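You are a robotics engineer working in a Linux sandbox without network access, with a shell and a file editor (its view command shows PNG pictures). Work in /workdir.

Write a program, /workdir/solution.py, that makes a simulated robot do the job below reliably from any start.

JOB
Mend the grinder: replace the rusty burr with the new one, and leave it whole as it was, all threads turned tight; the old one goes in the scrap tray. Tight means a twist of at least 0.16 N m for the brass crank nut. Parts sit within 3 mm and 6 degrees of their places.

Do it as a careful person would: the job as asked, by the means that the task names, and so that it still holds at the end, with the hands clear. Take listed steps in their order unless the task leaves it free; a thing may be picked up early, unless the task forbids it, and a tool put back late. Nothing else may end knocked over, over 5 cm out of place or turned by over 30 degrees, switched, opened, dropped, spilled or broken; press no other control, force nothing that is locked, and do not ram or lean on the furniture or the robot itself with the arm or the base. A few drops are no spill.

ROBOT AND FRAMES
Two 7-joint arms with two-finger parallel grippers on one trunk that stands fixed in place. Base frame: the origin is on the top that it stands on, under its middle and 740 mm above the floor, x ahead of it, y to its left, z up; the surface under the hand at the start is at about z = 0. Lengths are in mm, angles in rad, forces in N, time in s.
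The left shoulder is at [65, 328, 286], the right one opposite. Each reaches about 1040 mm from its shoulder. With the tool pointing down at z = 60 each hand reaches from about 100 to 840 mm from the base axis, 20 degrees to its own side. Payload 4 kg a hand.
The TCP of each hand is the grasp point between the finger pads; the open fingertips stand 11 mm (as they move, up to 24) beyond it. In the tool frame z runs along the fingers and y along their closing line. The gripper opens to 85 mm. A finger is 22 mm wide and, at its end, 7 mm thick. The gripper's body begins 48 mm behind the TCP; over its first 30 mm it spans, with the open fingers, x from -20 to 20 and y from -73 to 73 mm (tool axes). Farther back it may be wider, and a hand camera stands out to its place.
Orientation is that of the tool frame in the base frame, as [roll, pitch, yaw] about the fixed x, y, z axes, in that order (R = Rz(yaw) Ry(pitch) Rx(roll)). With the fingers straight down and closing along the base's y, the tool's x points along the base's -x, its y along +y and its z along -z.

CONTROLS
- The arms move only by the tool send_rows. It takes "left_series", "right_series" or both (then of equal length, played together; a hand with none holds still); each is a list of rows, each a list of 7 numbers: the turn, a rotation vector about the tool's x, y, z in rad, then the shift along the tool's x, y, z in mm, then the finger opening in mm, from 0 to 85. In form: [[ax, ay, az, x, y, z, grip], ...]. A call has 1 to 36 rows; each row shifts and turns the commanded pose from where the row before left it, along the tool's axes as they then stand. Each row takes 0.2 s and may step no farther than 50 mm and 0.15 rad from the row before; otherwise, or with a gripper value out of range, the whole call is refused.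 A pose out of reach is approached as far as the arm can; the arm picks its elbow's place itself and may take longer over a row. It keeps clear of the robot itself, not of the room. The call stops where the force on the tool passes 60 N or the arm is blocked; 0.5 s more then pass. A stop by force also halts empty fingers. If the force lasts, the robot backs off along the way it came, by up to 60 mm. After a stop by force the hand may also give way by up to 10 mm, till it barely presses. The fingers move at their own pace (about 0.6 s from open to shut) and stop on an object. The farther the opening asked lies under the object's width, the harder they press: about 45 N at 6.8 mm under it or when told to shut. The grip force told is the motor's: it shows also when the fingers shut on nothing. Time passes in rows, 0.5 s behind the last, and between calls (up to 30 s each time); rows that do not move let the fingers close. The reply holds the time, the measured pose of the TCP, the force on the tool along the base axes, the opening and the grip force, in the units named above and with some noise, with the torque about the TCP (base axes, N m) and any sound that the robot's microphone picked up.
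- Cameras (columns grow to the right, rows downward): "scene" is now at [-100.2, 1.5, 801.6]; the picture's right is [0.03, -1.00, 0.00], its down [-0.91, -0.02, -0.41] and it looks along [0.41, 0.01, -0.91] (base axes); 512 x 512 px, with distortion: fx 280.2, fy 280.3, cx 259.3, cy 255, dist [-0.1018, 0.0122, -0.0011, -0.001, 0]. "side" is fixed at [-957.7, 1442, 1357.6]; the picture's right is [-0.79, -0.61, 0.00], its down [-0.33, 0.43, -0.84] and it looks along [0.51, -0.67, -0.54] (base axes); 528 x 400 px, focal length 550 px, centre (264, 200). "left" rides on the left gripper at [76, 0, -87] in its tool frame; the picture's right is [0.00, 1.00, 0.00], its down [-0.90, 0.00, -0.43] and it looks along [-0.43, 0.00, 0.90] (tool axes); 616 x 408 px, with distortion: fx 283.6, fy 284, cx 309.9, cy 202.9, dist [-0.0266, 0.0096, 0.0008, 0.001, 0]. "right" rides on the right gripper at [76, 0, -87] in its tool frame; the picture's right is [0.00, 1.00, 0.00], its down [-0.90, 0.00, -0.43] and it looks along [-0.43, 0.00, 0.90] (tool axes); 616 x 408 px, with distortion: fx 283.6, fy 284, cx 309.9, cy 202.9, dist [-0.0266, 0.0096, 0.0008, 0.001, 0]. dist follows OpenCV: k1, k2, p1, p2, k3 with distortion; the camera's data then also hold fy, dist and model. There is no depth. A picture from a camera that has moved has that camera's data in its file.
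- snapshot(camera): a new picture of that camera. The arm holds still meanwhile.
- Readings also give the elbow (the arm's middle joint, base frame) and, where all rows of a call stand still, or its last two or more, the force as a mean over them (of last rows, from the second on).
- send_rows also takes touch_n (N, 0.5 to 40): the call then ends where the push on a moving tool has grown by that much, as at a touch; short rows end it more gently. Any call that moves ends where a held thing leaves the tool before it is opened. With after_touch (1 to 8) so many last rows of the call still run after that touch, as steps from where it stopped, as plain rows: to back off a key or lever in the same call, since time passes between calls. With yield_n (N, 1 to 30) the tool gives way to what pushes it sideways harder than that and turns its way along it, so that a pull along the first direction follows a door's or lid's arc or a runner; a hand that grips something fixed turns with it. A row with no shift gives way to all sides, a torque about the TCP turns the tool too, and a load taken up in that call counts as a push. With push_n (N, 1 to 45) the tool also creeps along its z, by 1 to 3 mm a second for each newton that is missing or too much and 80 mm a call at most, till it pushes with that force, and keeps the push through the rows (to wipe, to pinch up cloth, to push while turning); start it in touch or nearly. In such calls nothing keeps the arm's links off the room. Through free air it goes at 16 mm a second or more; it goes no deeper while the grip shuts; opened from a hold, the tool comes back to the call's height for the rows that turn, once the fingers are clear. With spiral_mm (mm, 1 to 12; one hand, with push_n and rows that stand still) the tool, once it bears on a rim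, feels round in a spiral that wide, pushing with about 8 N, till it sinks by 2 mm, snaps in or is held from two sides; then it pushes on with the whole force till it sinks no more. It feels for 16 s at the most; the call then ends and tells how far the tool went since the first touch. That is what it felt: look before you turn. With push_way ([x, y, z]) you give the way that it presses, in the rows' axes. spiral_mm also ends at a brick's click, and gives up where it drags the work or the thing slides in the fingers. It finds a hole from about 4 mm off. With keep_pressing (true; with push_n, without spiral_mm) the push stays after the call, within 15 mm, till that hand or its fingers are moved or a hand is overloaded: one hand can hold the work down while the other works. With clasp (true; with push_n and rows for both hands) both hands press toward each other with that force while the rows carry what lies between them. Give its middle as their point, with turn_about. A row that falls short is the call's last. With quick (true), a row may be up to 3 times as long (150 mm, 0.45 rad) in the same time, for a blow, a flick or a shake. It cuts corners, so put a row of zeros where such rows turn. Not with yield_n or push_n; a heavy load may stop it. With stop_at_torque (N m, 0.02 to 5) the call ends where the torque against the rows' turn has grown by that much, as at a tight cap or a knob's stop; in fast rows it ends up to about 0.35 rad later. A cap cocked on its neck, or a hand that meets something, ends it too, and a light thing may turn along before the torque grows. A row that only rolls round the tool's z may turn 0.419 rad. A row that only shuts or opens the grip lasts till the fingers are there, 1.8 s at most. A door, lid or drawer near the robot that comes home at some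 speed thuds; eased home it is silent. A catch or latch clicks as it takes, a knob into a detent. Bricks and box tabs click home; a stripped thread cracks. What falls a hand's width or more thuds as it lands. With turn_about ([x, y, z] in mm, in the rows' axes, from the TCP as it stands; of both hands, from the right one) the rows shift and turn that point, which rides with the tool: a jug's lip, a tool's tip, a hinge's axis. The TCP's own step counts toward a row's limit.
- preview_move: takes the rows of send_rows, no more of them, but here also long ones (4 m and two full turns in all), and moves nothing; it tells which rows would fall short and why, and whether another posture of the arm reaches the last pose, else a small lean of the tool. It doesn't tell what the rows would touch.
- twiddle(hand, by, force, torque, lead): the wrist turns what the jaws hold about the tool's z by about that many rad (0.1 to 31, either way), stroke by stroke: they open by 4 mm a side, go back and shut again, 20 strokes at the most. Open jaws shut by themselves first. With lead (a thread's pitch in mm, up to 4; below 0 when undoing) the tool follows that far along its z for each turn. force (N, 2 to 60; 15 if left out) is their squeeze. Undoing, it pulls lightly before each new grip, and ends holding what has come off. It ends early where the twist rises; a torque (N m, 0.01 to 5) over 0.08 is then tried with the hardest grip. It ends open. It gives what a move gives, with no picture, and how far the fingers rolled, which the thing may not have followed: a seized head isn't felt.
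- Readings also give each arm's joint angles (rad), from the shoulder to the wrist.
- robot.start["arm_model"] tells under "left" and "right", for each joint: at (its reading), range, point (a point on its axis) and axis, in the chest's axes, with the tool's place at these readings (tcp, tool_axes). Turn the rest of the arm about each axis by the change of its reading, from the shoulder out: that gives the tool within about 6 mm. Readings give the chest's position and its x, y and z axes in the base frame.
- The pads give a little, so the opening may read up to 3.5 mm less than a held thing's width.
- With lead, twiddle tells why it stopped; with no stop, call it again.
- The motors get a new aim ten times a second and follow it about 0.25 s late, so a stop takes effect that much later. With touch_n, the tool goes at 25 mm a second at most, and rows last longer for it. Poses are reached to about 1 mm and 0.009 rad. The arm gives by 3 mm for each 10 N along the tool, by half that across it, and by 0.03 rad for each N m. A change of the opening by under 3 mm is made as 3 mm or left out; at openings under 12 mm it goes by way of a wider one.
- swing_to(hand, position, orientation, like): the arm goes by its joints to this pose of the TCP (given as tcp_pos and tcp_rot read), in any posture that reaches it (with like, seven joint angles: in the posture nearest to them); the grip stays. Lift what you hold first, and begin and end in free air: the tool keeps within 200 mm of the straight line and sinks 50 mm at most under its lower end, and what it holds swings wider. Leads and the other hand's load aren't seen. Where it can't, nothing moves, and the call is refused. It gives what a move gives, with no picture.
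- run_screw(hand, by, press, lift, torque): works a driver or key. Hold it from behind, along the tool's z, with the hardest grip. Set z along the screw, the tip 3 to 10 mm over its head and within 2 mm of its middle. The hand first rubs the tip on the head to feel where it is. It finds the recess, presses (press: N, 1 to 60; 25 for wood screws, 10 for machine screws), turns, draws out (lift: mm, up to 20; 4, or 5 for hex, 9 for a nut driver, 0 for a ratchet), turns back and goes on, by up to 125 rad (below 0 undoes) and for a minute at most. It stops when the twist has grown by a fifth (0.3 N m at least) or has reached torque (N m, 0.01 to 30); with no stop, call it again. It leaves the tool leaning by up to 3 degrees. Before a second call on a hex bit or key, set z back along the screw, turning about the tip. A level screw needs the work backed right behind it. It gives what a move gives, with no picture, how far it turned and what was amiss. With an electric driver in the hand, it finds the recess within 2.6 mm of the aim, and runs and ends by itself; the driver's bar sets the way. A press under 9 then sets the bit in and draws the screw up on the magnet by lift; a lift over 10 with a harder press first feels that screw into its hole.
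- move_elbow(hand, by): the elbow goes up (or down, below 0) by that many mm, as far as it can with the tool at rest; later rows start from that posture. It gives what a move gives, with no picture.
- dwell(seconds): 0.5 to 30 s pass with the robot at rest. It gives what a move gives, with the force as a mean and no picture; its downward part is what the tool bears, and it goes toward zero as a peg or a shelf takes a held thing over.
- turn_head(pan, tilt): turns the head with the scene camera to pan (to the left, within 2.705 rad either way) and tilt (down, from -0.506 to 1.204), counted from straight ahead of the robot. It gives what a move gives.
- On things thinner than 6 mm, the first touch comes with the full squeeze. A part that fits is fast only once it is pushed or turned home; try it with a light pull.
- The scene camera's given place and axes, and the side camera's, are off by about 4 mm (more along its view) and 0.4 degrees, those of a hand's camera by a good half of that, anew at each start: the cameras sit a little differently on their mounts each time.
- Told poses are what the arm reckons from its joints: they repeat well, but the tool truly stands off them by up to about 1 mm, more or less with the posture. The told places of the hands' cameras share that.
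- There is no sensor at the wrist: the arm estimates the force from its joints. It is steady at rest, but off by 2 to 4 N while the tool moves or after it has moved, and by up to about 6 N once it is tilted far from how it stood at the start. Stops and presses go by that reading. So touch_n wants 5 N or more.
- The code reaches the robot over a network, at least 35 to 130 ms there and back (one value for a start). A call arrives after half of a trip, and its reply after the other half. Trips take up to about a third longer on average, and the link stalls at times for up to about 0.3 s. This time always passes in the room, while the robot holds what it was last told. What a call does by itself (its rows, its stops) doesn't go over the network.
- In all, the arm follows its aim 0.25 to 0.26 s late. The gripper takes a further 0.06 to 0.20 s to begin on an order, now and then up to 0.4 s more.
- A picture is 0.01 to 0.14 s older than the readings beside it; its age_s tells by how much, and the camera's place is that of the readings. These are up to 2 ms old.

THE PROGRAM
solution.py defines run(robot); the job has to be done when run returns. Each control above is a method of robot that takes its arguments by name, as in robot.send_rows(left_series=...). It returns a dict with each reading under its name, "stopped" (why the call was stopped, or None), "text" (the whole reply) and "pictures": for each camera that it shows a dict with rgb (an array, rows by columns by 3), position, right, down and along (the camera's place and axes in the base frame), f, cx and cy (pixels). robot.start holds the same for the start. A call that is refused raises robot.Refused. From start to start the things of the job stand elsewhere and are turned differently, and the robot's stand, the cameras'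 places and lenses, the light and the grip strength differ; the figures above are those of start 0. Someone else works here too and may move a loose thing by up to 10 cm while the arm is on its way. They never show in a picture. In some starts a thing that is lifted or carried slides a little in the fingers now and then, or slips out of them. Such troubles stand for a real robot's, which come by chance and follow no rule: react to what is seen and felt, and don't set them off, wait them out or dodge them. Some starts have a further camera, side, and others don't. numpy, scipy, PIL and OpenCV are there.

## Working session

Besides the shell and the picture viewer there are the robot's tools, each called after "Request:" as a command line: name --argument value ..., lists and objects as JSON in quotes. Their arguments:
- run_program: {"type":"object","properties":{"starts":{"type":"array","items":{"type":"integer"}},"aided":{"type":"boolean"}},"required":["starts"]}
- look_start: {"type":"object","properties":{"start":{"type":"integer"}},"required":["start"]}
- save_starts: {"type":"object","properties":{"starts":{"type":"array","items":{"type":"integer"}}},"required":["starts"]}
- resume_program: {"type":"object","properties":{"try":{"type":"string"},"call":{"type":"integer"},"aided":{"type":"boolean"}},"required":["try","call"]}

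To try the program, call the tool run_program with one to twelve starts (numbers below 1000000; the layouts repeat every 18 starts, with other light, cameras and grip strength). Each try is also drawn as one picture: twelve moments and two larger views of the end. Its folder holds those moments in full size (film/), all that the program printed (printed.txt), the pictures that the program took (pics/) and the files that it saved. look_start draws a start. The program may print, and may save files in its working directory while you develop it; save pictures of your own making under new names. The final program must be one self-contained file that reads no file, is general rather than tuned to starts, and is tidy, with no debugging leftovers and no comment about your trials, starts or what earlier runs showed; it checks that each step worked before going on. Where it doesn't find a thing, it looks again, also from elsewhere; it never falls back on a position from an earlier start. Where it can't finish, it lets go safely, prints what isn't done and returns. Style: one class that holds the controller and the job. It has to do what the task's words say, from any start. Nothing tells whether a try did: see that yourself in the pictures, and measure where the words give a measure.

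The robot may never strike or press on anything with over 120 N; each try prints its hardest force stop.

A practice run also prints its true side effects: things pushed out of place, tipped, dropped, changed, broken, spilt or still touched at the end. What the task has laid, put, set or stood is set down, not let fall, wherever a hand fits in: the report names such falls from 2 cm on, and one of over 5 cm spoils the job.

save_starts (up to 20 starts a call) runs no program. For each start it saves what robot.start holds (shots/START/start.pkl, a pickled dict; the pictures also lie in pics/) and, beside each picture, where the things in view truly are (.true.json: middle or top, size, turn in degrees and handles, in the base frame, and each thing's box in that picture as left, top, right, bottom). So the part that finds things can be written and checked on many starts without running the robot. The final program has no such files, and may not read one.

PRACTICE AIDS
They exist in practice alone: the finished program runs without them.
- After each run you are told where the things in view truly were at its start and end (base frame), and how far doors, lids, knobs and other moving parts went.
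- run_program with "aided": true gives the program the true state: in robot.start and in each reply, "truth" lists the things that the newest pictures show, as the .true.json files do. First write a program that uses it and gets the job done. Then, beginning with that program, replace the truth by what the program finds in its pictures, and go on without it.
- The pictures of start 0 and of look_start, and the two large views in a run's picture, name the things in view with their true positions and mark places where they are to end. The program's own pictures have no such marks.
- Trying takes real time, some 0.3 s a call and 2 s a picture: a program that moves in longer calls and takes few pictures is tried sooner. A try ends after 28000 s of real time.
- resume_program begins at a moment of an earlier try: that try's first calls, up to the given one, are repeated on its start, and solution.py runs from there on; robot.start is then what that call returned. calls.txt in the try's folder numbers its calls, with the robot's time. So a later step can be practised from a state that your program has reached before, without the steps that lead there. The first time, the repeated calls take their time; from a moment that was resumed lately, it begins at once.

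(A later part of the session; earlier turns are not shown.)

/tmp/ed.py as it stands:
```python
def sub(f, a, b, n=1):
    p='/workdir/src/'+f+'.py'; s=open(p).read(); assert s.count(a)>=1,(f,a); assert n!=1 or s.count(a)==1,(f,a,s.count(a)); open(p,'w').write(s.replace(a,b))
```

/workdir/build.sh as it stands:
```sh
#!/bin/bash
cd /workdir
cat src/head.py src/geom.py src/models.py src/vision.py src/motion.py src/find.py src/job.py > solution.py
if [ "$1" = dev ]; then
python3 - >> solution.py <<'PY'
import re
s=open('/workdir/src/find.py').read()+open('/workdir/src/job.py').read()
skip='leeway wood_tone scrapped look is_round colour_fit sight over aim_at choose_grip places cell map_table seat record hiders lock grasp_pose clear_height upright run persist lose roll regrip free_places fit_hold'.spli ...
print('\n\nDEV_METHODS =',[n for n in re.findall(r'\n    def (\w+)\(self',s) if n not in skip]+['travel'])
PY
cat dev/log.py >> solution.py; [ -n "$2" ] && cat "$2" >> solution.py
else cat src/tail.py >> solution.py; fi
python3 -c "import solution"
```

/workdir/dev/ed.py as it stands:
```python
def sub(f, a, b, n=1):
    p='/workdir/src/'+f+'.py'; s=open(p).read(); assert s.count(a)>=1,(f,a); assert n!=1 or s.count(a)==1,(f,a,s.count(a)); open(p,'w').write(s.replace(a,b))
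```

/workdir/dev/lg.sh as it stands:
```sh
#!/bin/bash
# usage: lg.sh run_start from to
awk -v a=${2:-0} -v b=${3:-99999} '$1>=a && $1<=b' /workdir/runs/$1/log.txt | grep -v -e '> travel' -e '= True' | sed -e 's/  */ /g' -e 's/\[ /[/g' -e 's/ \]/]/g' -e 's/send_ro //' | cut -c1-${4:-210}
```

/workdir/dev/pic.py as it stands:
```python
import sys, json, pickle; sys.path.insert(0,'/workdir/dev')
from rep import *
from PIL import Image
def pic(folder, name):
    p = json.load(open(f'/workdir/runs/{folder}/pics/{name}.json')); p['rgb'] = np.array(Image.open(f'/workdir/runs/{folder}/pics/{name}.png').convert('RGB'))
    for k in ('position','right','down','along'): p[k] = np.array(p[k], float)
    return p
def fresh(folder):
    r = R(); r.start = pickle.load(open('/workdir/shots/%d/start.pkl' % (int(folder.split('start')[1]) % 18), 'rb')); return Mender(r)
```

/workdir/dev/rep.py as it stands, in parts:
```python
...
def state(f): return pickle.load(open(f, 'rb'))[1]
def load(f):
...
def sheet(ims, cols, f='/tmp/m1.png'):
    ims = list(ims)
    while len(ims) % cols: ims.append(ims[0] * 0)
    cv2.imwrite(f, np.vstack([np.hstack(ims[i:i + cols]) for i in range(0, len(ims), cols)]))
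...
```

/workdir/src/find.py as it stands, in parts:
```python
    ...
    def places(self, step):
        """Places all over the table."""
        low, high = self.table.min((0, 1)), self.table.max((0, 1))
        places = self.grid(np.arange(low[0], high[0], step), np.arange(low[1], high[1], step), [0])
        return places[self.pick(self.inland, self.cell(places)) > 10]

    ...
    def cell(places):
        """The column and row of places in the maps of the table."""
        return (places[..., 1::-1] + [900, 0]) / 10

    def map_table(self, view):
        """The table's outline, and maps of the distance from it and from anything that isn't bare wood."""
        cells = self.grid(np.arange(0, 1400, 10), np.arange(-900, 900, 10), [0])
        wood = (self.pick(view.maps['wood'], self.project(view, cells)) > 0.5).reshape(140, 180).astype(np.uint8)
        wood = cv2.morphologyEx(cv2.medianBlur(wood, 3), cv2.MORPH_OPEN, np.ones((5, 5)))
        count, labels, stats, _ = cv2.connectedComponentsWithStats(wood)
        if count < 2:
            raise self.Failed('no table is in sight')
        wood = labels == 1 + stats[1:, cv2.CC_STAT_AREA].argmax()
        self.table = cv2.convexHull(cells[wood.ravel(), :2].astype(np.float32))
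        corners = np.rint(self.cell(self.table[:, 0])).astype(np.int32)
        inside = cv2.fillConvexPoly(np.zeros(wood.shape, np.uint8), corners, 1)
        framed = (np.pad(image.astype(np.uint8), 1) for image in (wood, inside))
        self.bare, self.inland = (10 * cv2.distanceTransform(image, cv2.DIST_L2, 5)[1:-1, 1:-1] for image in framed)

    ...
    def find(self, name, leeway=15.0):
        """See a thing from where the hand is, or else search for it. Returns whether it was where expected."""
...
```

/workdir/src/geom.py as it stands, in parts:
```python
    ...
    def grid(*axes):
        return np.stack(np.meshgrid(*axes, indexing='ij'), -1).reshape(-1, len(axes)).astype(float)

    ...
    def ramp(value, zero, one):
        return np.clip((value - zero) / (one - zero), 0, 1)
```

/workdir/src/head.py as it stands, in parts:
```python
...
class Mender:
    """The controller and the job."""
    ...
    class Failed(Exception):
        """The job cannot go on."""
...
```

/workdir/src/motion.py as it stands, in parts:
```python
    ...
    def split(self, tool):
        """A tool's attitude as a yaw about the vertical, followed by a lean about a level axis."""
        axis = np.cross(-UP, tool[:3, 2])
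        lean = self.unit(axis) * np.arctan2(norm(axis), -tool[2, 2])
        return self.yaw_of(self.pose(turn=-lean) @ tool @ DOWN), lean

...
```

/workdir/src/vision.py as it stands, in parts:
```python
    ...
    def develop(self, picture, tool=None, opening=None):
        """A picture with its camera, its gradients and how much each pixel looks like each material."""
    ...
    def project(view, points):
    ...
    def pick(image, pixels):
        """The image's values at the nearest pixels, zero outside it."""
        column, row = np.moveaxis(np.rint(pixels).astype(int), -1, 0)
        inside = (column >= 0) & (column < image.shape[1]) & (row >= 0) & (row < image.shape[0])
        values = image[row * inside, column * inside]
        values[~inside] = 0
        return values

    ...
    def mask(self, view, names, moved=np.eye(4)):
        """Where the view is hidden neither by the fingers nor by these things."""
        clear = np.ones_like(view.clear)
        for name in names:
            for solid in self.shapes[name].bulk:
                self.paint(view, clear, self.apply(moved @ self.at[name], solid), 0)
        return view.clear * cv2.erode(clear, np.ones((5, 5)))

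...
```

```bash
cd /workdir && cat > /tmp/b.py <<'E'
import sys; sys.path.insert(0,'/workdir/dev')
from pic import *
f='050_start96'
sheet([pic(f,n)['rgb'][::-1,::-1,::-1] for n in ('008_right','012_right','017_right','021_right')],2,'/tmp/m2.png')
E
python3 /tmp/b.py
```

```text
(no output)
```

View /tmp/m2.png

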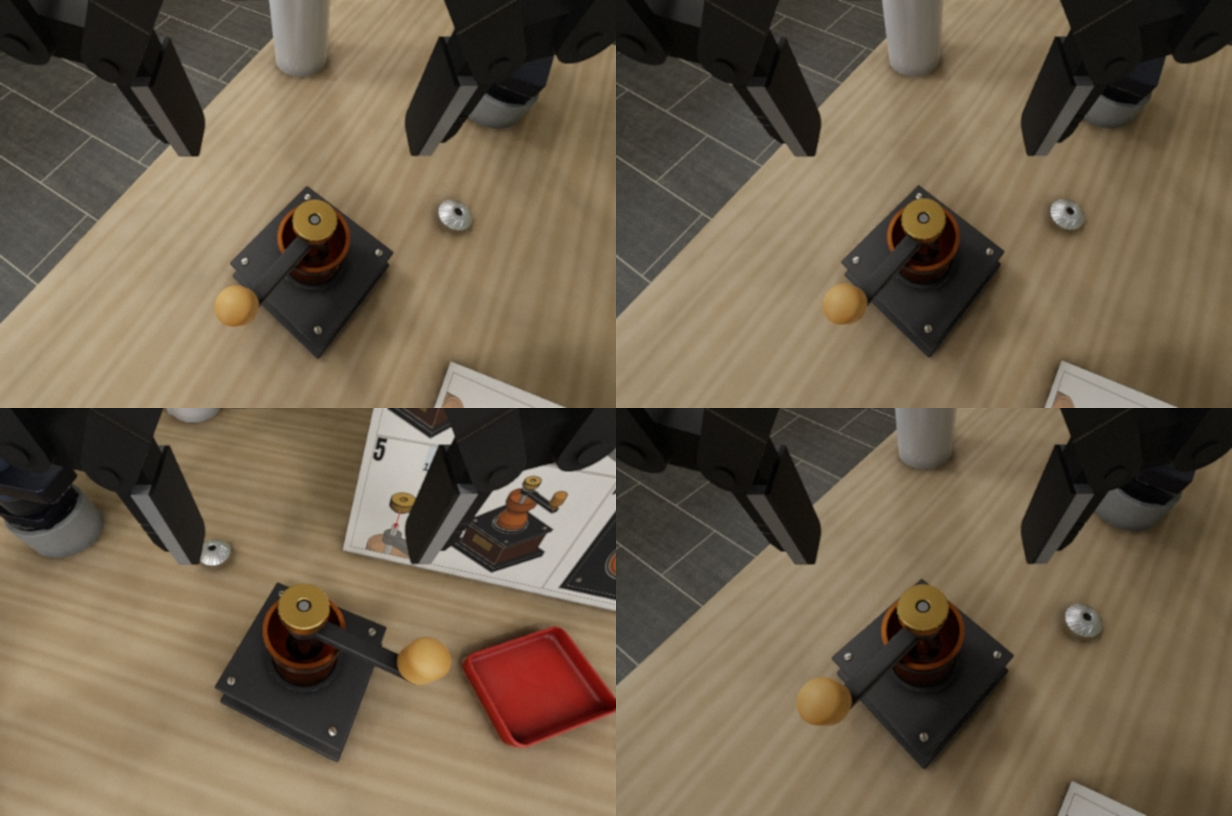

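```bash
cd /workdir && cat > /tmp/a.py <<'E'
import sys; sys.path.insert(0,'/workdir/dev')
from pic import *
np.set_printoptions(precision=2)
seen={}
for d in sorted(glob.glob('/workdir/runs/*/pics/005_scene.png')):
    f=d.split('/')[3]; seen[int(f.split('start')[1])]=f
ims=[]
for s in (12,15,105,81,102,104,79,50):
    f=seen[s]; m=fresh(f); p=pic(f,'005_scene'); v=m.develop(p)
    level=np.log(cv2.GaussianBlur(p['rgb'].astype(np.float32),(0,0),0.8)+8); tone=np.dstack([level[...,1],level[...,0]-level[...,1],level[...,2]-level[...,1]])
    px=m.project(v,m.grid(np.arange(150,650,10),np.arange(-250,250,10),[0]))
    t=m.pick(tone,px); w=np.median(t,0)
    for width in (0.13,0.09,0.06): w=np.median(t[(np.abs(t-w)<[0.7,width,1.3*width]).all(1)],0)
    d=tone-w; g=d[...,2]-d[...,1]
    im=cv2.applyColorMap(np.clip((g+0.1)/0.5*255,0,255).astype(np.uint8),cv2.COLORMAP_JET)
    ims.append(np.vstack([cv2.resize(p['rgb'][:,:,::-1],(320,320)),cv2.resize(im,(320,320))]))
    print(s,w)
sheet(ims,4)
E
python3 /tmp/a.py
```

```text
12 [ 4.98  0.07 -0.21]
15 [ 4.97  0.15 -0.26]
105 [ 5.    0.14 -0.25]
81 [ 4.93  0.15 -0.28]
102 [ 4.95  0.16 -0.24]
104 [ 4.66  0.14 -0.25]
79 [ 4.86  0.07 -0.21]
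50 [ 4.53  0.29 -0.33]
```

View /tmp/m1.png

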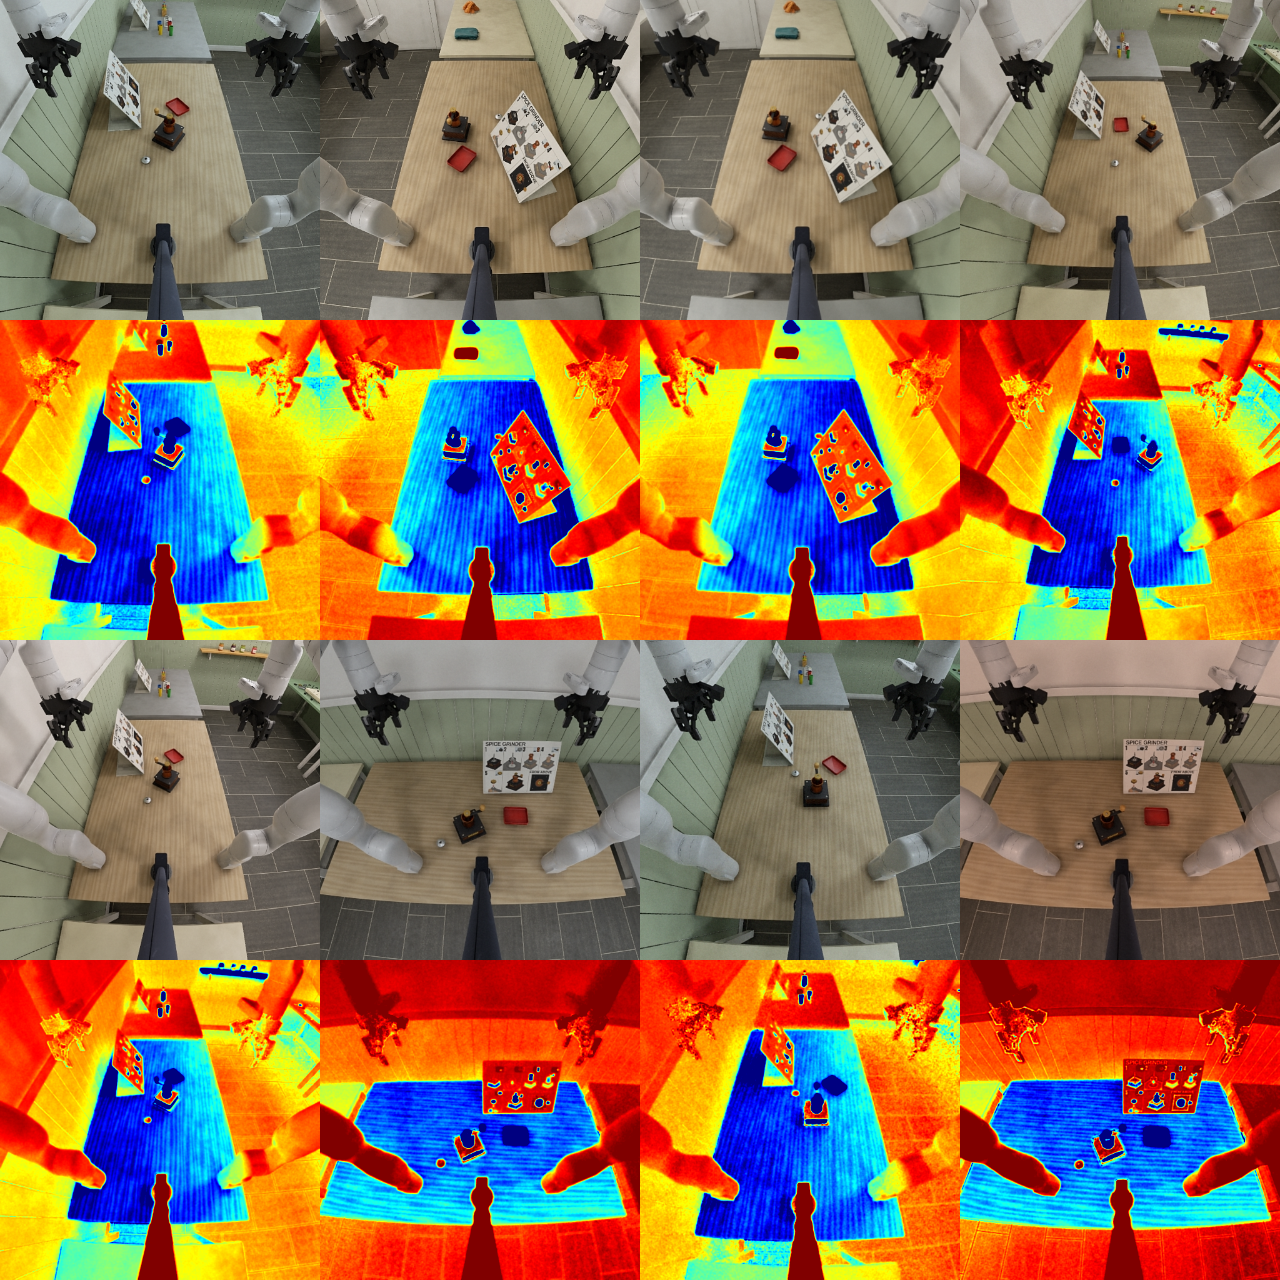

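```bash
cd /workdir && cp -r src src_bak6 && cat > /tmp/e10.py <<'E'
import sys; sys.path.insert(0,'/workdir/dev')
from ed import sub
sub('vision', """        for width in (0.13, 0.09, 0.06):
            alike = tones[(np.abs(tones - self.wood) < [0.7, width, 1.3 * width]).all(1)]
            self.wood = np.median(alike, 0) if len(alike) > 300 else self.wood
        return self.wood
""", """        alike = tones[(np.abs(tones - self.wood) < [0.7, 0.055, 0.07]).all(1)]
        return np.median(alike, 0) if len(alike) > 300 else self.wood
""")
sub('vision', """        maps = {
            'wood': ramp(np.abs(red), 0.1, 0.06) * ramp(np.abs(blue), 0.15, 0.1) * ramp(light, -0.8, -0.6),
""", """        wood = ramp(np.abs(red), 0.1, 0.06) * ramp(np.abs(blue), 0.15, 0.1) * ramp(light, -0.8, -0.6)
        maps = {
            'wood': wood,
            'table': wood * ramp(blue - red, 0.14, 0.1),
""")
sub('find', "view.maps['wood'], self.project(view, cells)", "view.maps['table'], self.project(view, cells)")
E
python3 /tmp/e10.py; cat > dev/evt.py <<'E'
import sys; sys.path.insert(0,'/workdir/dev')
from pic import *
np.set_printoptions(precision=2)
seen={}
for d in sorted(glob.glob('/workdir/runs/*/pics/005_scene.png')):
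    f=d.split('/')[3]; seen[int(f.split('start')[1])]=f
ims=[np.full((190,150,3),255,np.uint8) for _ in range(18)]
rows={}
for s,f in sorted(seen.items()):
    m=fresh(f); p=pic(f,'005_scene'); v=m.develop(p); m.map_table(v)
    T=m.table[:,0]; rows.setdefault(s%18,[]).append('%d:%.2f'%(s,cv2.contourArea(m.table)/1e6))
    cv2.polylines(ims[s%18],[np.rint(np.c_[T[:,0]/10+5,95-T[:,1]/10]).astype(np.int32)],True,(0,0,0),1)
for k in sorted(rows): print(k,*rows[k])
sheet([cv2.resize(i,None,fx=1.4,fy=1.4) for i in ims],6)
E
python3 dev/evt.py
```

```text
0 0:1.00 18:0.96 36:1.00 54:1.01 72:0.99 90:0.99
1 1:0.94 19:0.91 55:0.93 73:0.94 91:0.95
2 2:1.05 20:1.07 38:1.04 56:1.05 74:1.05 92:1.03
3 3:0.87 21:0.89 39:0.90 57:0.91 75:0.88 93:0.89
4 4:0.97 22:0.94 58:0.95 76:0.95 94:0.98
5 5:1.05 23:1.03 59:1.09 77:1.07 95:1.04
6 6:0.88 24:0.86 42:0.87 78:0.85 96:0.89
7 7:0.98 25:0.98 61:0.96 79:0.99 97:0.97
8 8:0.82 26:0.85 44:0.86 62:0.88 80:0.96 98:0.85
9 9:0.99 27:1.05 45:1.00 81:0.97 99:1.02
10 10:1.11 28:1.00 46:0.98 82:1.01 100:1.08
11 11:0.93 29:0.90 47:0.94 83:0.90 101:0.91
12 12:1.07 30:1.06 66:1.00 84:1.02 102:1.06
13 13:1.04 31:1.07 67:1.03 85:1.06 103:1.01
14 14:0.93 32:0.93 50:0.95 68:0.92 86:0.93 104:0.92
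15 15:1.11 33:1.13 51:1.13 69:1.11 87:1.14 105:1.15
16 16:0.92 34:0.92 52:0.94 88:0.94 106:1.02
17 17:1.03 35:1.07 53:1.01 89:1.01 107:0.99
```

View /tmp/m1.png

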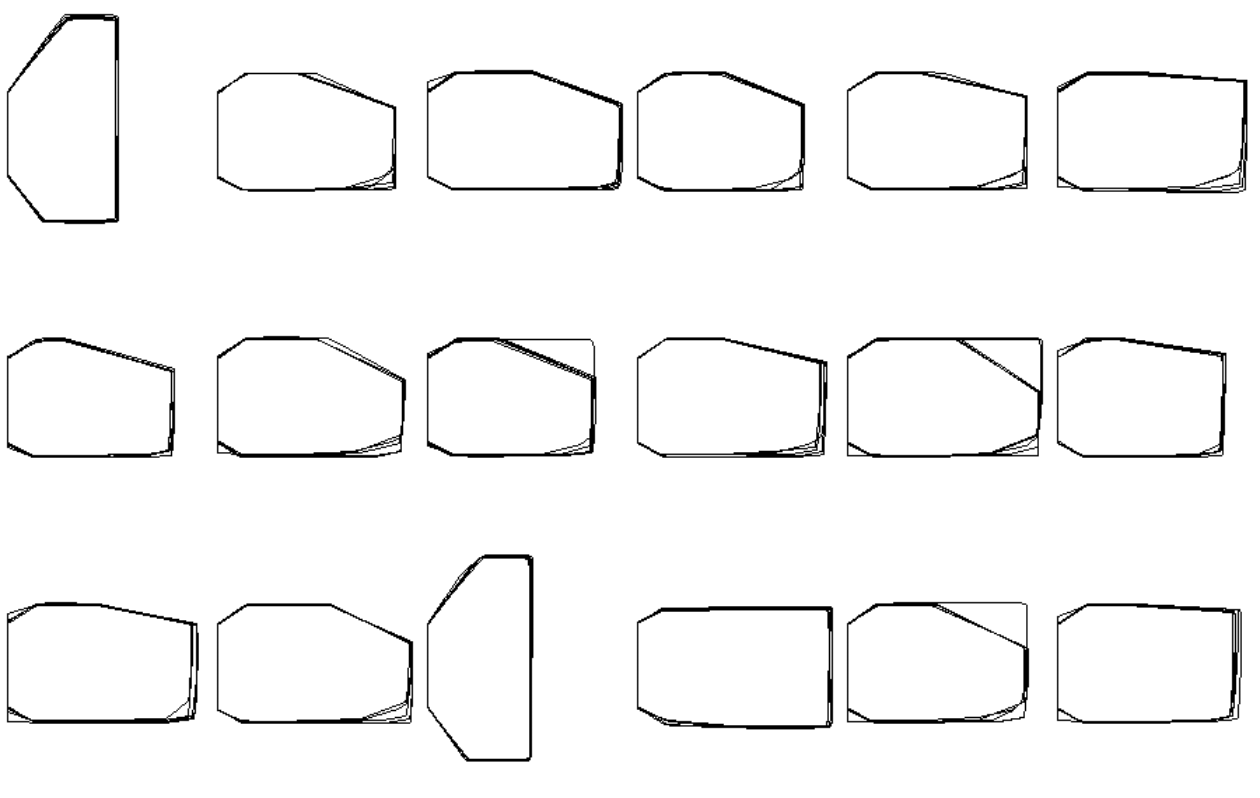

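```bash
cd /workdir && cat > /tmp/a.py <<'E'
import sys; sys.path.insert(0,'/workdir/dev')
from pic import *
np.set_printoptions(precision=3)
seen={}
for d in sorted(glob.glob('/workdir/runs/*/pics/005_scene.png')):
    f=d.split('/')[3]; seen[int(f.split('start')[1])]=f
res=[]
for s,f in sorted(seen.items()):
    m=fresh(f); p=pic(f,'005_scene'); v=m.develop(p); m.map_table(v)
    w=m.pick(v.maps['wood'],m.project(v,m.grid(np.arange(0,1400,10),np.arange(-900,900,10),[0]))).reshape(140,180)>0.5
    lost=((m.inland>40)&w&(m.bare==0))[:90].sum()
    res.append((lost,s,np.clip(m.bare*2+(m.inland>0)*60,0,255).astype(np.uint8)))
res.sort(key=lambda r:-r[0]); print([(r[0],r[1]) for r in res[:12]])
sheet([cv2.resize(r[2][::-1,::-1],None,fx=1.6,fy=1.6) for r in res[:8]],4)
# hand views: old tone (stored in next state) against new
rows=[]
for d in sorted(glob.glob('/workdir/runs/049_*'))[::2]+sorted(glob.glob('/workdir/runs/039_*'))[::3]:
    fs=sorted(glob.glob(d+'/v_*.pkl'))
    for a,b in zip(fs,fs[1:]):
        out={}
        orig=Mender.wood_tone
        def wt(self,view,tone):
            if self.table is not None:
                pl=self.places(10); pl=pl[self.pick(self.bare,self.cell(pl))>20]; px=self.project(view,pl); out['n']=(self.pick(self.mask(view,self.at.keys()-{'idle hand'}),px)>0).sum()
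            out['w']=orig(self,view,tone); return out['w']
        Mender.wood_tone=wt; m,v=load(a); Mender.wood_tone=orig
        rows.append((np.abs(out['w']-state(b)['wood'])[1:].max(),out.get('n',999),out['w']-state(b)['wood'],a[14:]))
rows.sort(key=lambda r:-r[0]); print(len(rows),'min n',sorted(r[1] for r in rows)[:15])
for r in rows[:10]: print(*r)
print(np.percentile([r[0] for r in rows],[50,90,99]))
E
time python3 /tmp/a.py
```

```text
[(np.int64(243), 75), (np.int64(242), 58), (np.int64(227), 39), (np.int64(221), 8), (np.int64(211), 91), (np.int64(207), 93), (np.int64(206), 12), (np.int64(205), 24), (np.int64(204), 96), (np.int64(201), 25), (np.int64(199), 3), (np.int64(198), 61)]
706 min n [np.int64(172), np.int64(191), np.int64(224), np.int64(227), np.int64(227), np.int64(227), np.int64(233), np.int64(242), np.int64(266), np.int64(280), np.int64(284), np.int64(290), np.int64(306), np.int64(312), np.int64(333)]
0.12766886 224 [ 0.578  0.075 -0.128] 039_start78/v_030.pkl
0.10471535 172 [ 0.487  0.052 -0.105] 039_start81/v_030.pkl
0.098373175 233 [ 0.468  0.046 -0.098] 039_start81/v_031.pkl
0.08836126 7190 [ 0.029  0.088 -0.084] 039_start81/v_075.pkl
0.08833146 7188 [ 0.024  0.088 -0.083] 039_start81/v_065.pkl
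0.08827305 7190 [ 0.046  0.088 -0.085] 039_start81/v_070.pkl
0.088121176 7188 [ 0.047  0.088 -0.083] 039_start81/v_054.pkl
0.08797002 7188 [ 0.051  0.088 -0.086] 039_start81/v_046.pkl
0.08784485 7211 [ 0.072  0.088 -0.087] 039_start81/v_095.pkl
0.08782935 7208 [ 0.055  0.088 -0.086] 039_start81/v_036.pkl
[0.001 0.004 0.088]
real	1m3.064s
user	1m1.268s
sys	0m0.899s
```

View /tmp/m1.png

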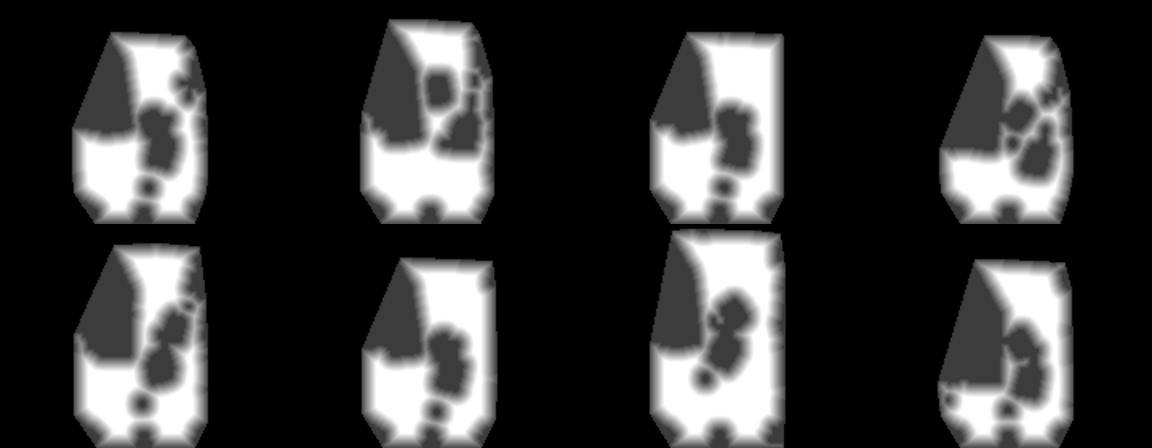

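```bash
cd /workdir && cat > /tmp/e11.py <<'E'
import sys; sys.path.insert(0,'/workdir/dev')
from ed import sub
sub('vision', "'table': wood * ramp(blue - red, 0.14, 0.1),", "'sure wood': wood * ramp(blue - red, 0.14, 0.1),")
s=open('/workdir/src/find.py').read()
a=s.index("        wood = (self.pick(view.maps['table']"); b=s.index("        corners = np.rint(")
s=s[:a]+"""        wood, sure = (cv2.morphologyEx(cv2.medianBlur(image.reshape(140, 180), 3), cv2.MORPH_OPEN, np.ones((5, 5)))
                      for image in (np.uint8(self.pick(view.maps[material], self.project(view, cells)) > 0.5)
                                    for material in ('wood', 'sure wood')))
"""+s[b:]
s=open('/workdir/src/find.py').read()
s=s[:a]+"""
        def patches(material):
            image = np.uint8(self.pick(view.maps[material], self.project(view, cells)) > 0.5).reshape(140, 180)
            return cv2.morphologyEx(cv2.medianBlur(image, 3), cv2.MORPH_OPEN, np.ones((5, 5)))

        sure, labels = patches('sure wood') > 0, cv2.connectedComponents(patches('wood'))[1]
        if not sure.any():
            raise self.Failed('no table is in sight')
        wood = labels == np.bincount(labels[sure]).argmax()
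        self.table = cv2.convexHull(cells[(wood & sure).ravel(), :2].astype(np.float32))
"""+s[b:]
s=s.replace("for image in (wood, inside))","for image in (wood & inside, inside))")
open('/workdir/src/find.py','w').write(s)
E
python3 /tmp/e11.py; sed -n 17,38p src/find.py; python3 dev/evt.py; sed -i '/^# hand views/,$d' /tmp/a.py; python3 /tmp/a.py; ./build.sh dev
```

```text
    def map_table(self, view):
        """The table's outline, and maps of the distance from it and from anything that isn't bare wood."""
        cells = self.grid(np.arange(0, 1400, 10), np.arange(-900, 900, 10), [0])

        def patches(material):
            image = np.uint8(self.pick(view.maps[material], self.project(view, cells)) > 0.5).reshape(140, 180)
            return cv2.morphologyEx(cv2.medianBlur(image, 3), cv2.MORPH_OPEN, np.ones((5, 5)))

        sure, labels = patches('sure wood') > 0, cv2.connectedComponents(patches('wood'))[1]
        if not sure.any():
            raise self.Failed('no table is in sight')
        wood = labels == np.bincount(labels[sure]).argmax()
        self.table = cv2.convexHull(cells[(wood & sure).ravel(), :2].astype(np.float32))
        corners = np.rint(self.cell(self.table[:, 0])).astype(np.int32)
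        inside = cv2.fillConvexPoly(np.zeros(wood.shape, np.uint8), corners, 1)
        framed = (np.pad(image.astype(np.uint8), 1) for image in (wood & inside, inside))
        self.bare, self.inland = (10 * cv2.distanceTransform(image, cv2.DIST_L2, 5)[1:-1, 1:-1] for image in framed)

    def survey(self, names, pan=0.0, tilt=1.0):
        """Look for these things with the head's camera. Returns those that it found."""
        self.call('turn_head', pan=pan, tilt=tilt)
0 0:1.00 18:0.96 36:1.00 54:1.01 72:0.99 90:0.99
1 1:0.94 19:0.91 55:0.93 73:0.94 91:0.95
2 2:1.05 20:1.08 38:1.04 56:1.05 74:1.05 92:1.03
3 3:0.88 21:0.89 39:0.92 57:0.91 75:0.88 93:0.89
4 4:0.98 22:0.94 58:0.95 76:0.95 94:0.98
5 5:1.05 23:1.03 59:1.09 77:1.07 95:1.04
6 6:0.88 24:0.86 42:0.87 78:0.85 96:0.89
7 7:0.98 25:0.98 61:0.96 79:0.99 97:0.97
8 8:0.83 26:0.85 44:0.86 62:0.88 80:0.97 98:0.85
9 9:0.99 27:1.05 45:1.00 81:0.97 99:1.02
10 10:1.11 28:1.00 46:0.98 82:1.01 100:1.09
11 11:0.93 29:0.90 47:0.94 83:0.90 101:0.92
12 12:1.07 30:1.06 66:1.00 84:1.02 102:1.06
13 13:1.04 31:1.07 67:1.03 85:1.06 103:1.01
14 14:0.93 32:0.93 50:0.95 68:0.92 86:0.93 104:1.01
15 15:1.11 33:1.13 51:1.13 69:1.11 87:1.14 105:1.15
16 16:0.92 34:0.92 52:0.94 88:0.94 106:1.02
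17 17:1.03 35:1.07 53:1.01 89:1.01 107:0.99
[(np.int64(183), 39), (np.int64(177), 91), (np.int64(176), 75), (np.int64(175), 93), (np.int64(165), 96), (np.int64(161), 3), (np.int64(160), 25), (np.int64(158), 24), (np.int64(153), 78), (np.int64(152), 57), (np.int64(150), 19), (np.int64(150), 102)]
```

Request:
run_program --starts '[96,104,105,106]' --aided true

```text
start 96: the program ran to its end; ended at 231 s after 196 calls; force stops 0; side effects: none; picture: runs/051_start96/film.png
truly, at the start (base frame, mm): spice grinder body middle [389.0, -122.0, 86.0], turned -11.0 degrees; new burr middle [231.0, 6.0, 11.0], turned -150.0 degrees; copper hopper middle [389.0, -122.0, 105.0], turned -11.0 degrees; grinder crank middle [426.0, -130.0, 162.0], turned -11.0 degrees; brass crank nut middle [389.0, -122.0, 166.0], turned -11.0 degrees; rusty burr middle [389.0, -122.0, 86.0], turned -11.0 degrees; scrap tray top [638.0, -75.0, 4.0], turned 31.0 degrees; spice grinder leaflet middle [611.0, 148.0, 133.0], turned -1.0 degrees; scrap tray middle [638.0, -75.0, 11.0], turned 31.0 degrees
truly, at the end (base frame, mm): spice grinder body middle [389.0, -122.0, 86.0], turned -11.0 degrees; new burr middle [231.0, 6.0, 11.0], turned -150.0 degrees; copper hopper middle [389.0, -122.0, 105.0], turned -11.0 degrees; grinder crank middle [426.0, -130.0, 162.0], turned -11.0 degrees; brass crank nut middle [389.0, -122.0, 166.0], turned -11.0 degrees; rusty burr middle [389.0, -122.0, 86.0], turned -11.0 degrees; scrap tray top [638.0, -75.0, 4.0], turned 31.0 degrees
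Setback: the crank is not to be seen on the grinder.
Setback: the crank is not to be seen on the grinder.
Setback: the crank is not to be seen on the grinder.
Setback: the crank is not to be seen on the grinder.
Setback: the crank is not to be seen on the grinder.
Setback: the crank is not to be seen on the grinder.
Setback: the crank is not to be seen on the grinder.
Setback: the crank is not to be seen on the grinder.
Setback: the crank is not to be seen on the grinder.
Setback: the crank is not to be seen on the grinder.
Stopped: the crank is not to be seen on the grinder. Not done: finding the grinder, taking off the nut, taking off the crank, taking off the hopper, scrapping the old burr, fitting the new burr, fitting the hopper, fitting the crank, fitting the nut.

start 104: the program ran to its end; ended at 679 s after 413 calls; force stops 0; side effects: none; picture: runs/051_start104/film.png
truly, at the start (base frame, mm): spice grinder body middle [245.0, 66.0, 86.0], turned -65.0 degrees; new burr middle [162.0, 206.0, 11.0], turned 8.0 degrees; copper hopper middle [245.0, 66.0, 105.0], turned -65.0 degrees; grinder crank middle [261.0, 31.0, 162.0], turned -65.0 degrees; brass crank nut middle [245.0, 66.0, 166.0], turned -65.0 degrees; rusty burr middle [245.0, 66.0, 86.0], turned -65.0 degrees; scrap tray top [313.0, -183.0, 4.0], turned -93.0 degrees; spice grinder leaflet middle [565.0, -216.0, 133.0], turned -89.0 degrees; scrap tray middle [313.0, -183.0, 11.0], turned -93.0 degrees
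truly, at the end (base frame, mm): spice grinder body middle [245.0, 66.0, 86.0], turned -65.0 degrees; new burr middle [245.0, 66.0, 86.0], turned -163.0 degrees; copper hopper middle [245.0, 66.0, 105.0], turned -66.0 degrees; grinder crank middle [261.0, 31.0, 162.0], turned -65.0 degrees; brass crank nut middle [245.0, 66.0, 166.0], turned 15.0 degrees; rusty burr middle [317.0, -184.0, 15.0], turned 65.0 degrees; scrap tray top [313.0, -183.0, 4.0], turned -93.0 degrees
Setback: the crank does not sit in the fingers as it should.
Setback: the crank does not sit in the fingers as it should.
The grinder is mended.

start 105: the program ran to its end; ended at 771 s after 470 calls; force stops 0; side effects: sm burr old was dropped, not set down; picture: runs/051_start105/film.png
truly, at the start (base frame, mm): spice grinder body middle [617.0, 143.0, 86.0], turned 172.0 degrees; new burr middle [730.0, -99.0, 11.0], turned -74.0 degrees; copper hopper middle [617.0, 143.0, 105.0], turned 172.0 degrees; grinder crank middle [579.0, 148.0, 162.0], turned 172.0 degrees; brass crank nut middle [617.0, 143.0, 166.0], turned 172.0 degrees; scrap tray top [433.0, 102.0, 4.0], turned 145.0 degrees; spice grinder leaflet middle [428.0, -198.0, 133.0], turned -163.0 degrees; scrap tray middle [433.0, 102.0, 11.0], turned 145.0 degrees
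truly, at the end (base frame, mm): spice grinder body middle [617.0, 142.0, 86.0], turned 172.0 degrees; new burr middle [617.0, 143.0, 86.0], turned -75.0 degrees; copper hopper middle [618.0, 143.0, 105.0], turned 164.0 degrees; grinder crank middle [579.0, 148.0, 162.0], turned 172.0 degrees; brass crank nut middle [617.0, 142.0, 166.0], turned -66.0 degrees; rusty burr middle [437.0, 137.0, 19.0], turned -166.0 degrees; scrap tray top [434.0, 104.0, 4.0], turned 144.0 degrees; spice grinder leaflet middle [428.0, -198.0, 133.0], turned -163.0 degrees
Setback: the nut has slipped out of the fingers.
Setback: the old burr did not come to rest at the height expected.
Setback: the old burr has slipped out of the fingers.
The grinder is mended.

start 106: the program ran to its end; ended at 760 s after 458 calls; force stops 0; side effects: none; picture: runs/051_start106/film.png
truly, at the start (base frame, mm): spice grinder body middle [460.0, -60.0, 86.0], turned 33.0 degrees; new burr middle [277.0, -129.0, 11.0], turned -171.0 degrees; copper hopper middle [460.0, -60.0, 105.0], turned 33.0 degrees; grinder crank middle [492.0, -40.0, 162.0], turned 33.0 degrees; brass crank nut middle [460.0, -60.0, 166.0], turned 33.0 degrees; rusty burr middle [460.0, -60.0, 86.0], turned 33.0 degrees; scrap tray top [808.0, -179.0, 4.0], turned 3.0 degrees; spice grinder leaflet middle [792.0, 156.0, 133.0], turned -6.0 degrees
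truly, at the end (base frame, mm): spice grinder body middle [460.0, -60.0, 86.0], turned 33.0 degrees; new burr middle [460.0, -60.0, 86.0], turned -19.0 degrees; copper hopper middle [461.0, -60.0, 105.0], turned 33.0 degrees; grinder crank middle [492.0, -40.0, 162.0], turned 33.0 degrees; brass crank nut middle [460.0, -60.0, 166.0], turned -84.0 degrees; rusty burr middle [813.0, -173.0, 15.0], turned 113.0 degrees; scrap tray top [808.0, -179.0, 4.0], turned 3.0 degrees
Setback: the nut has slipped out of the fingers.
The grinder is mended.
```

```bash
cd /workdir && grep -n -e '> scrap' -e RAISED -e SLID -e MOVED runs/051_start105/log.txt | sed 's/  */ /g' | cut -c1-170; t=$(grep -m1 '> scrap' runs/051_start105/log.txt | awk '{print $1}'); dev/lg.sh 051_start105 $t $(python3 -c "print($t+95)") 190 | cut -c1-190 | head -120
```

```text
171: 177.9 !! SLID nut [-1.2 0.7 17.4] -> [-15. 42. 125.6] true [686.0, 252.0, 8.0] 39.0 180
173: 177.9 !! RAISED Setback the nut has slipped out of the fingers
318: 257.4 !! MOVED brass crank nut [284.0, -35.0, 15.0] -> [284.0, -37.0, 15.0] 89.0 90
503: 387.9 > scrap
536: 419.0 !! SLID old burr [-6.3 -0.3 17.2] -> [-9.3 -0.6 21.1] true [430.0, 101.0, 120.0] -175.0 1
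555: 427.9 !! RAISED Setback the old burr did not come to rest at the height expected
558: 436.6 > scrap
561: 441.7 !! SLID old burr [-8.9 -0.2 20.7] -> [-47.3 -35.9 213.3] true [435.0, 139.0, 22.0] -178.0 134
563: 441.7 !! RAISED Setback the old burr has slipped out of the fingers
565: 442.6 !! MOVED rusty burr [435.0, 139.0, 22.0] -> [437.0, 137.0, 19.0] -166.0 147
566: 442.6 !! MOVED scrap tray [433.0, 102.0, 11.0] -> [434.0, 104.0, 11.0] 144.0 0
620: 451.8 > scrap
 387.9 #201 7 10 [242. -49.5 138.1] w 80.5 F [0.8 -1.8 -0.1] q [0.8 0.5 -0.4 1.8 0.3 0.9 -0.1] ez 654 
 387.9 > find hopper
 387.9 #202 PIC 25
 387.9 > locate hopper
 387.9 refine hopper 0 share 0.98 [241.8 -50.8 -0.1] tilt 0.0 est-true [-0.2 -1.8 -0.1] tilt 0
 387.9 > scrap
 387.9 > take old burr
 387.9 > approach old burr
 389.4 #203 1 [242. -49.5 137.7] w 62.5 F [0.8 -1.9 -0.2] q [0.9 0.5 -0.4 1.8 0.3 0.9 -0.1] ez 654 
 393.9 #204 19 [611.8 141.9 238.7] w 62.5 F [-1.2 -1.3 -0.9] q [0.8 0.5 0.3 1.6 0.6 0.8 -1.5] ez 647 
 395.0 #205 2 12 [611.6 140.2 223.8] w 62.5 F [0.7 -1.2 0.1] q [0.8 0.6 0.3 1.6 0.7 0.8 -1.6] ez 642 
 395.0 > find old burr
 395.0 #206 PIC 26
 395.0 > locate body
 395.0 refine body share 0.99 [616.9 141.7 -0.2] tilt 0.0 est-true [-0.1 -1.3 -0.2] tilt 0
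 395.0 refine body share 0.99 [616.9 141.7 -0.2] tilt 0.0 est-true [-0.1 -1.3 -0.2] tilt 0
 395.0 > on_shaft old burr
 395.0 refine old burr 0 share 1.00 [616.8 141.6 74.8] tilt 0.0 est-true [-0.2 -1.4 -0.2] tilt 0
 395.9 #207 1 [612.9 139. 225.1] w 62.5 F [-1.6 -1.1 0.8] q [0.8 0.6 0.3 1.6 0.7 0.8 -1.6] ez 641 
 400.7 #208 11 8 [611.8 139.6 121.6] w 62.5 F [-1.2 -1.6 0.3] q [0.9 0.7 0.4 1.7 0.7 0.5 -1.8] ez 595 
 401.4 #209 1 [612.1 138.7 119.6] w 62.5 F [-0.2 -0.7 0.7] q [0.9 0.7 0.4 1.7 0.7 0.5 -1.8] ez 594 
 402.2 #210 1 [612.1 139.1 119.8] w 62.5 F [-0.2 -0.4 0.6] q [0.9 0.7 0.4 1.7 0.7 0.5 -1.8] ez 595 
 404.0 #211 6 7 [612.1 138.7 101.4] w 62.5 F [0.7 -1.3 1.2] q [0.9 0.8 0.4 1.7 0.7 0.5 -1.8] ez 583 
 404.0 > close_on old burr
 405.6 #212 1 [611.9 139.2 103.1] w 43.2 F [-1. -0.2 4.2] q [0.9 0.8 0.4 1.7 0.7 0.5 -1.8] ez 583 
 405.6 > draw_off
 406.4 #213 1 [611.9 139.2 103.1] w 43.2 F [-0.9 -0.5 4.] q [0.9 0.8 0.4 1.7 0.7 0.5 -1.8] ez 583 est-true [-0.3 -0.1 -0.2] tilt 0 
 411.6 #214 23 12 [612.1 139.9 215.3] w 43.2 F [-0.9 -1.8 -2.4] q [0.8 0.6 0.3 1.6 0.7 0.8 -1.6] ez 638 est-true [-1.1 0.6 0.] tilt 0 
 411.6 #215 PIC 27
 411.6 > measure_hold
 411.6 fit_hold share 0.57 [-12.7 1. 25.4] tilt 0.3 est-true [-0.1 -1. 0.5] tilt 0
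 411.6 fit_hold share 0.72 [-12.2 1.3 24.4] tilt 1.0 est-true [-0. -1.3 1.7] tilt 0
 414.6 #216 9 [427.4 97.2 241.3] w 43.2 F [-0.4 -1.7 -2.9] q [1.2 0.5 0.3 1.7 0.6 1.2 -2.1] ez 657 est-true [1.2 -0.7 0.6] tilt 1 
 419.0 !! SLID old burr [-6.3 -0.3 17.2] -> [-9.3 -0.6 21.1] true [430.0, 101.0, 120.0] -175.0 1
 419.0 #217 10 12 [426.6 96. 142.3] w 42.5 F [0.7 -1.6 -1.3] q [1.2 0.7 0.3 1.8 0.6 1. -2.2] ez 619 est-true [1.3 -0.9 5.6] tilt 1 
 419.0 > find tray
 419.0 #218 PIC 28
 419.0 > locate tray
 419.0 refine tray share 0.91 [433.4 98.5 -0.3] tilt 0.0 est-true [0.4 -3.5 -0.3] tilt 0
 422.4 #219 7 10 [433. 98.8 82.1] w 42.5 F [-2.6 -1.8 -0.6] q [1.2 0.8 0.3 1.8 0.6 0.8 -2.3] ez 583 est-true [0.7 -0.2 5.4] tilt 1 
 422.4 > find tray 5.0
 422.4 #220 PIC 29
 422.4 > locate tray
 422.4 refine tray share 0.91 [433.5 98.4 -1.] tilt 0.0 est-true [0.5 -3.6 -1.] tilt 0
 422.4 > set_down 52.6
 424.5 #221 4 8 [432.7 98.1 45.5] w 42.5 F [-1.7 -1.6 -2.5] q [1.2 0.9 0.3 1.8 0.6 0.8 -2.3] ez 560 est-true [1.5 -0.9 4.8] tilt 1 
 426.5 #222 11 6 [433. 98.3 36.8] w 42.5 F [-0.7 -1.2 0.] q [1.2 0.9 0.3 1.8 0.6 0.7 -2.4] ez 552 est-true [0.8 -0.6 5.1] tilt 0 stopped in row 7 (left hand): the force on the tool changed b
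 427.9 #223 7 9 [432.8 98.2 36.8] w 42.5 F [-1.1 -1.3 0.4] q [1.2 0.9 0.3 1.8 0.6 0.7 -2.4] ez 552 est-true [0.6 -0.7 5.1] tilt 0 stopped in row 4 (left hand): the force on the tool changed 
 427.9 !! RAISED Setback the old burr did not come to rest at the height expected
 427.9 > recover
 436.6 #224 26 15 [431.2 99.2 240.7] w 42.5 F [-0.5 -1.4 -2.7] q [1.2 0.5 0.3 1.7 0.5 1.2 -2.1] ez 657 est-true [1. -0.8 5.] tilt 0 
 436.6 > scrap
 436.6 > take old burr
 441.7 !! SLID old burr [-8.9 -0.2 20.7] -> [-47.3 -35.9 213.3] true [435.0, 139.0, 22.0] -178.0 134
 441.7 #225 36 [433.8 101.9 240.3] w 36.0 F [0.7 -1.2 0.9] q [0.4 0.3 -0.1 1.8 0. 1. 0.1] ez 689 est-true [-4.9 -36.3 200.8] tilt 134 heard: thud; stopped in row 23 (left hand): the held thi
 441.7 !! RAISED Setback the old burr has slipped out of the fingers
 441.7 > recover
 442.6 !! MOVED rusty burr [435.0, 139.0, 22.0] -> [437.0, 137.0, 19.0] -166.0 147
 442.6 !! MOVED scrap tray [433.0, 102.0, 11.0] -> [434.0, 104.0, 11.0] 144.0 0
 442.6 #226 1 [433.8 102.1 240.1] w 48.0 F [0.9 -1. 0.7] q [0.4 0.3 -0.1 1.8 0. 1. 0.] ez 689 
 443.5 #227 1 15 [433.8 102.1 240.1] w 48.0 F [0.6 -0.9 0.7] q [0.4 0.3 -0.1 1.8 0. 1. 0.] ez 689 
 444.6 #228 1 [433.8 102.1 240.1] w 84.8 F [0.7 -1.1 0.8] q [0.4 0.3 -0.1 1.8 0. 1. 0.] ez 689 
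 444.6 > seek old burr
 444.6 > search old burr
 444.6 > glance old burr
 444.6 > overlook
 446.1 #229 4 [425.7 105.8 270.4] w 84.8 F [-0.2 -1.2 0.6] q [0.5 0.3 -0.1 1.6 0. 1.2 -0.] ez 684 
 446.1 #230 PIC 30
 446.1 > locate old burr inf
 446.1 refine old burr 0 share 0.24 [429.3 108.1 -0.] tilt 0.0 est-true [-7.7 -28.9 -8.] tilt 147
 446.1 > identify old burr 0.235621194346897
 446.1 spot old burr 0 score 1.00 [437. 133.3 0.] est-true [0. -3.7 -8.] tilt 147
 446.1 refine old burr 0 share 0.44 [435.6 132.7 -0.] tilt 0.0 est-true [-1.4 -4.3 -8.] tilt 147
 446.1 spot old burr 1 score 1.00 [441.9 132.4 0.] est-true [3.1 -5.5 3.] tilt 147
 446.1 refine old burr 1 share 0.61 [444.8 127.3 0.] tilt 0.0 est-true [6.3 -8.4 3.] tilt 147
 446.1 spot old burr 2 score 1.00 [437. 133.3 0.] est-true [0. -3.7 -8.] tilt 147
 446.1 refine old burr 2 share 0.58 [435.3 135.5 0.] tilt 0.0 est-true [-1.7 -1.5 -8.] tilt 147
 446.1 spot old burr 0 score 1.00 [438.1 132.8 4.] est-true [1.1 -4.2 -4.] tilt 147
 446.1 refine old burr 0 share 0.51 [436.3 132. 4.] tilt 0.0 est-true [-0.7 -5. -4.] tilt 147
 446.1 spot old burr 1 score 1.00 [442.5 135.6 4.] est-true [3.5 -1.5 7.] tilt 147
 446.1 refine old burr 1 share 0.61 [445.2 126.6 4.] tilt 0.0 est-true [6.7 -9. 7.] tilt 147
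 446.1 spot old burr 2 score 1.00 [438.1 132.8 4.] est-true [1.1 -4.2 -4.] tilt 147
 446.1 refine old burr 2 share 0.58 [436. 134.8 4.] tilt 0.0 est-true [-1. -2.2 -4.] tilt 147
 446.1 IDENT old burr 0.61 variant 1 est-true [6.7 -9. 7.] tilt 147
 446.1 > overlook
 451.8 #231 19 [445.3 126.9 270.] w 84.8 F [1.5 -2. 0.7] q [0.7 0.3 0.4 1.6 -0.1 1.2 -2.1] ez 681 
 451.8 #232 PIC 31
 451.8 > locate old burr inf
 451.8 refine old burr 1 share 0.45 [443.9 125.8 4.] tilt 0.0 est-true [5.4 -9.9 7.] tilt 147
 451.8 > identify old burr 0.4464651012558992
 451.8 spot old burr 0 score 0.96 [439. 134.6 0.] est-true [2. -2.4 -8.] tilt 147
 451.8 refine old burr 0 share 0.57 [437.1 131.5 -0.] tilt 0.0 est-true [0.1 -5.5 -8.] tilt 147
 451.8 spot old burr 1 score 1.00 [439. 134. 0.] est-true [3.4 -1.5 3.] tilt 147
 451.8 refine old burr 1 share 0.58 [436.9 125.9 0.] tilt 0.0 est-true [-0.1 -9.1 3.] tilt 147
 451.8 spot old burr 2 score 0.96 [439. 134.6 0.] est-true [2. -2.4 -8.] tilt 147
 451.8 refine old burr 2 share 0.64 [437. 131.9 -0.] tilt 0.0 est-true [0. -5.1 -8.] tilt 147
 451.8 spot old burr 0 score 0.96 [436.2 141.8 4.] est-true [-0.8 4.8 -4.] tilt 147
 451.8 refine old burr 0 share 0.47 [437.1 131.4 4.] tilt 0.0 est-true [0.1 -5.6 -4.] tilt 147
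 451.8 spot old burr 1 score 1.00 [438.8 136. 4.] est-true [3.5 -0.1 7.] tilt 147
 451.8 refine old burr 1 share 0.75 [436.2 126.8 4.] tilt 0.0 est-true [-0.6 -8.3 7.] tilt 147
 451.8 spot old burr 2 score 0.95 [440.3 135.5 4.] est-true [3.3 -1.5 -4.] tilt 147
 451.8 refine old burr 2 share 0.61 [437. 132.4 4.] tilt 0.0 est-true [-0. -4.6 -4.] tilt 147
 451.8 spot old burr 0 score 0.48 [550.2 139.8 72.] est-true [113.2 2.8 64.] tilt 147
 451.8 refine old burr 0 share 0.23 [540. 127. 72.] tilt 0.0 est-true [103. -10. 64.] tilt 147
 451.8 spot old burr 2 score 0.44 [554.4 158.7 72.] est-true [117.4 21.7 64.] tilt 147
 451.8 refine old burr 2 share 0.18 [546.4 158.6 72.] tilt 0.0 est-true [109.4 21.6 64.] tilt 147
 451.8 IDENT old burr 0.75 variant 1 est-true [-0.6 -8.3 7.] tilt 147
 451.8 > scrap
 451.8 > find tray
 451.8 #233 PIC 32
 451.8 > locate tray
 451.8 refine tray share 0.80 [435.5 103.7 -1.3] tilt 0.0 est-true [1.5 -0.3 -1.3] tilt 0
 451.8 > install new burr
 451.8 > take new burr
 451.8 > approach new burr
 454.0 #234 1 [445.2 126.9 270.] w 62.0 F [1.6 -2.1 0.9] q [0.7 0.3 0.4 1.6 -0.1 1.2 -2.1] ez 681 
 459.4 #235 24 [724.4 -90.7 269.4] w 62.0 F [-0.7 0.7 -1.4] q [0.2 0.9 -0.5 0.8 -0.1 1. 0.8] ez 532 
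 466.9 #236 18 12 [723.7 -91.1 96.9] w 62.0 F [0.3 0. -0.6] q [0.2 1.1 -0.5 1. -0.1 0.6 1.] ez 470 
 466.9 > find new burr
 466.9 #237 PIC 33
```

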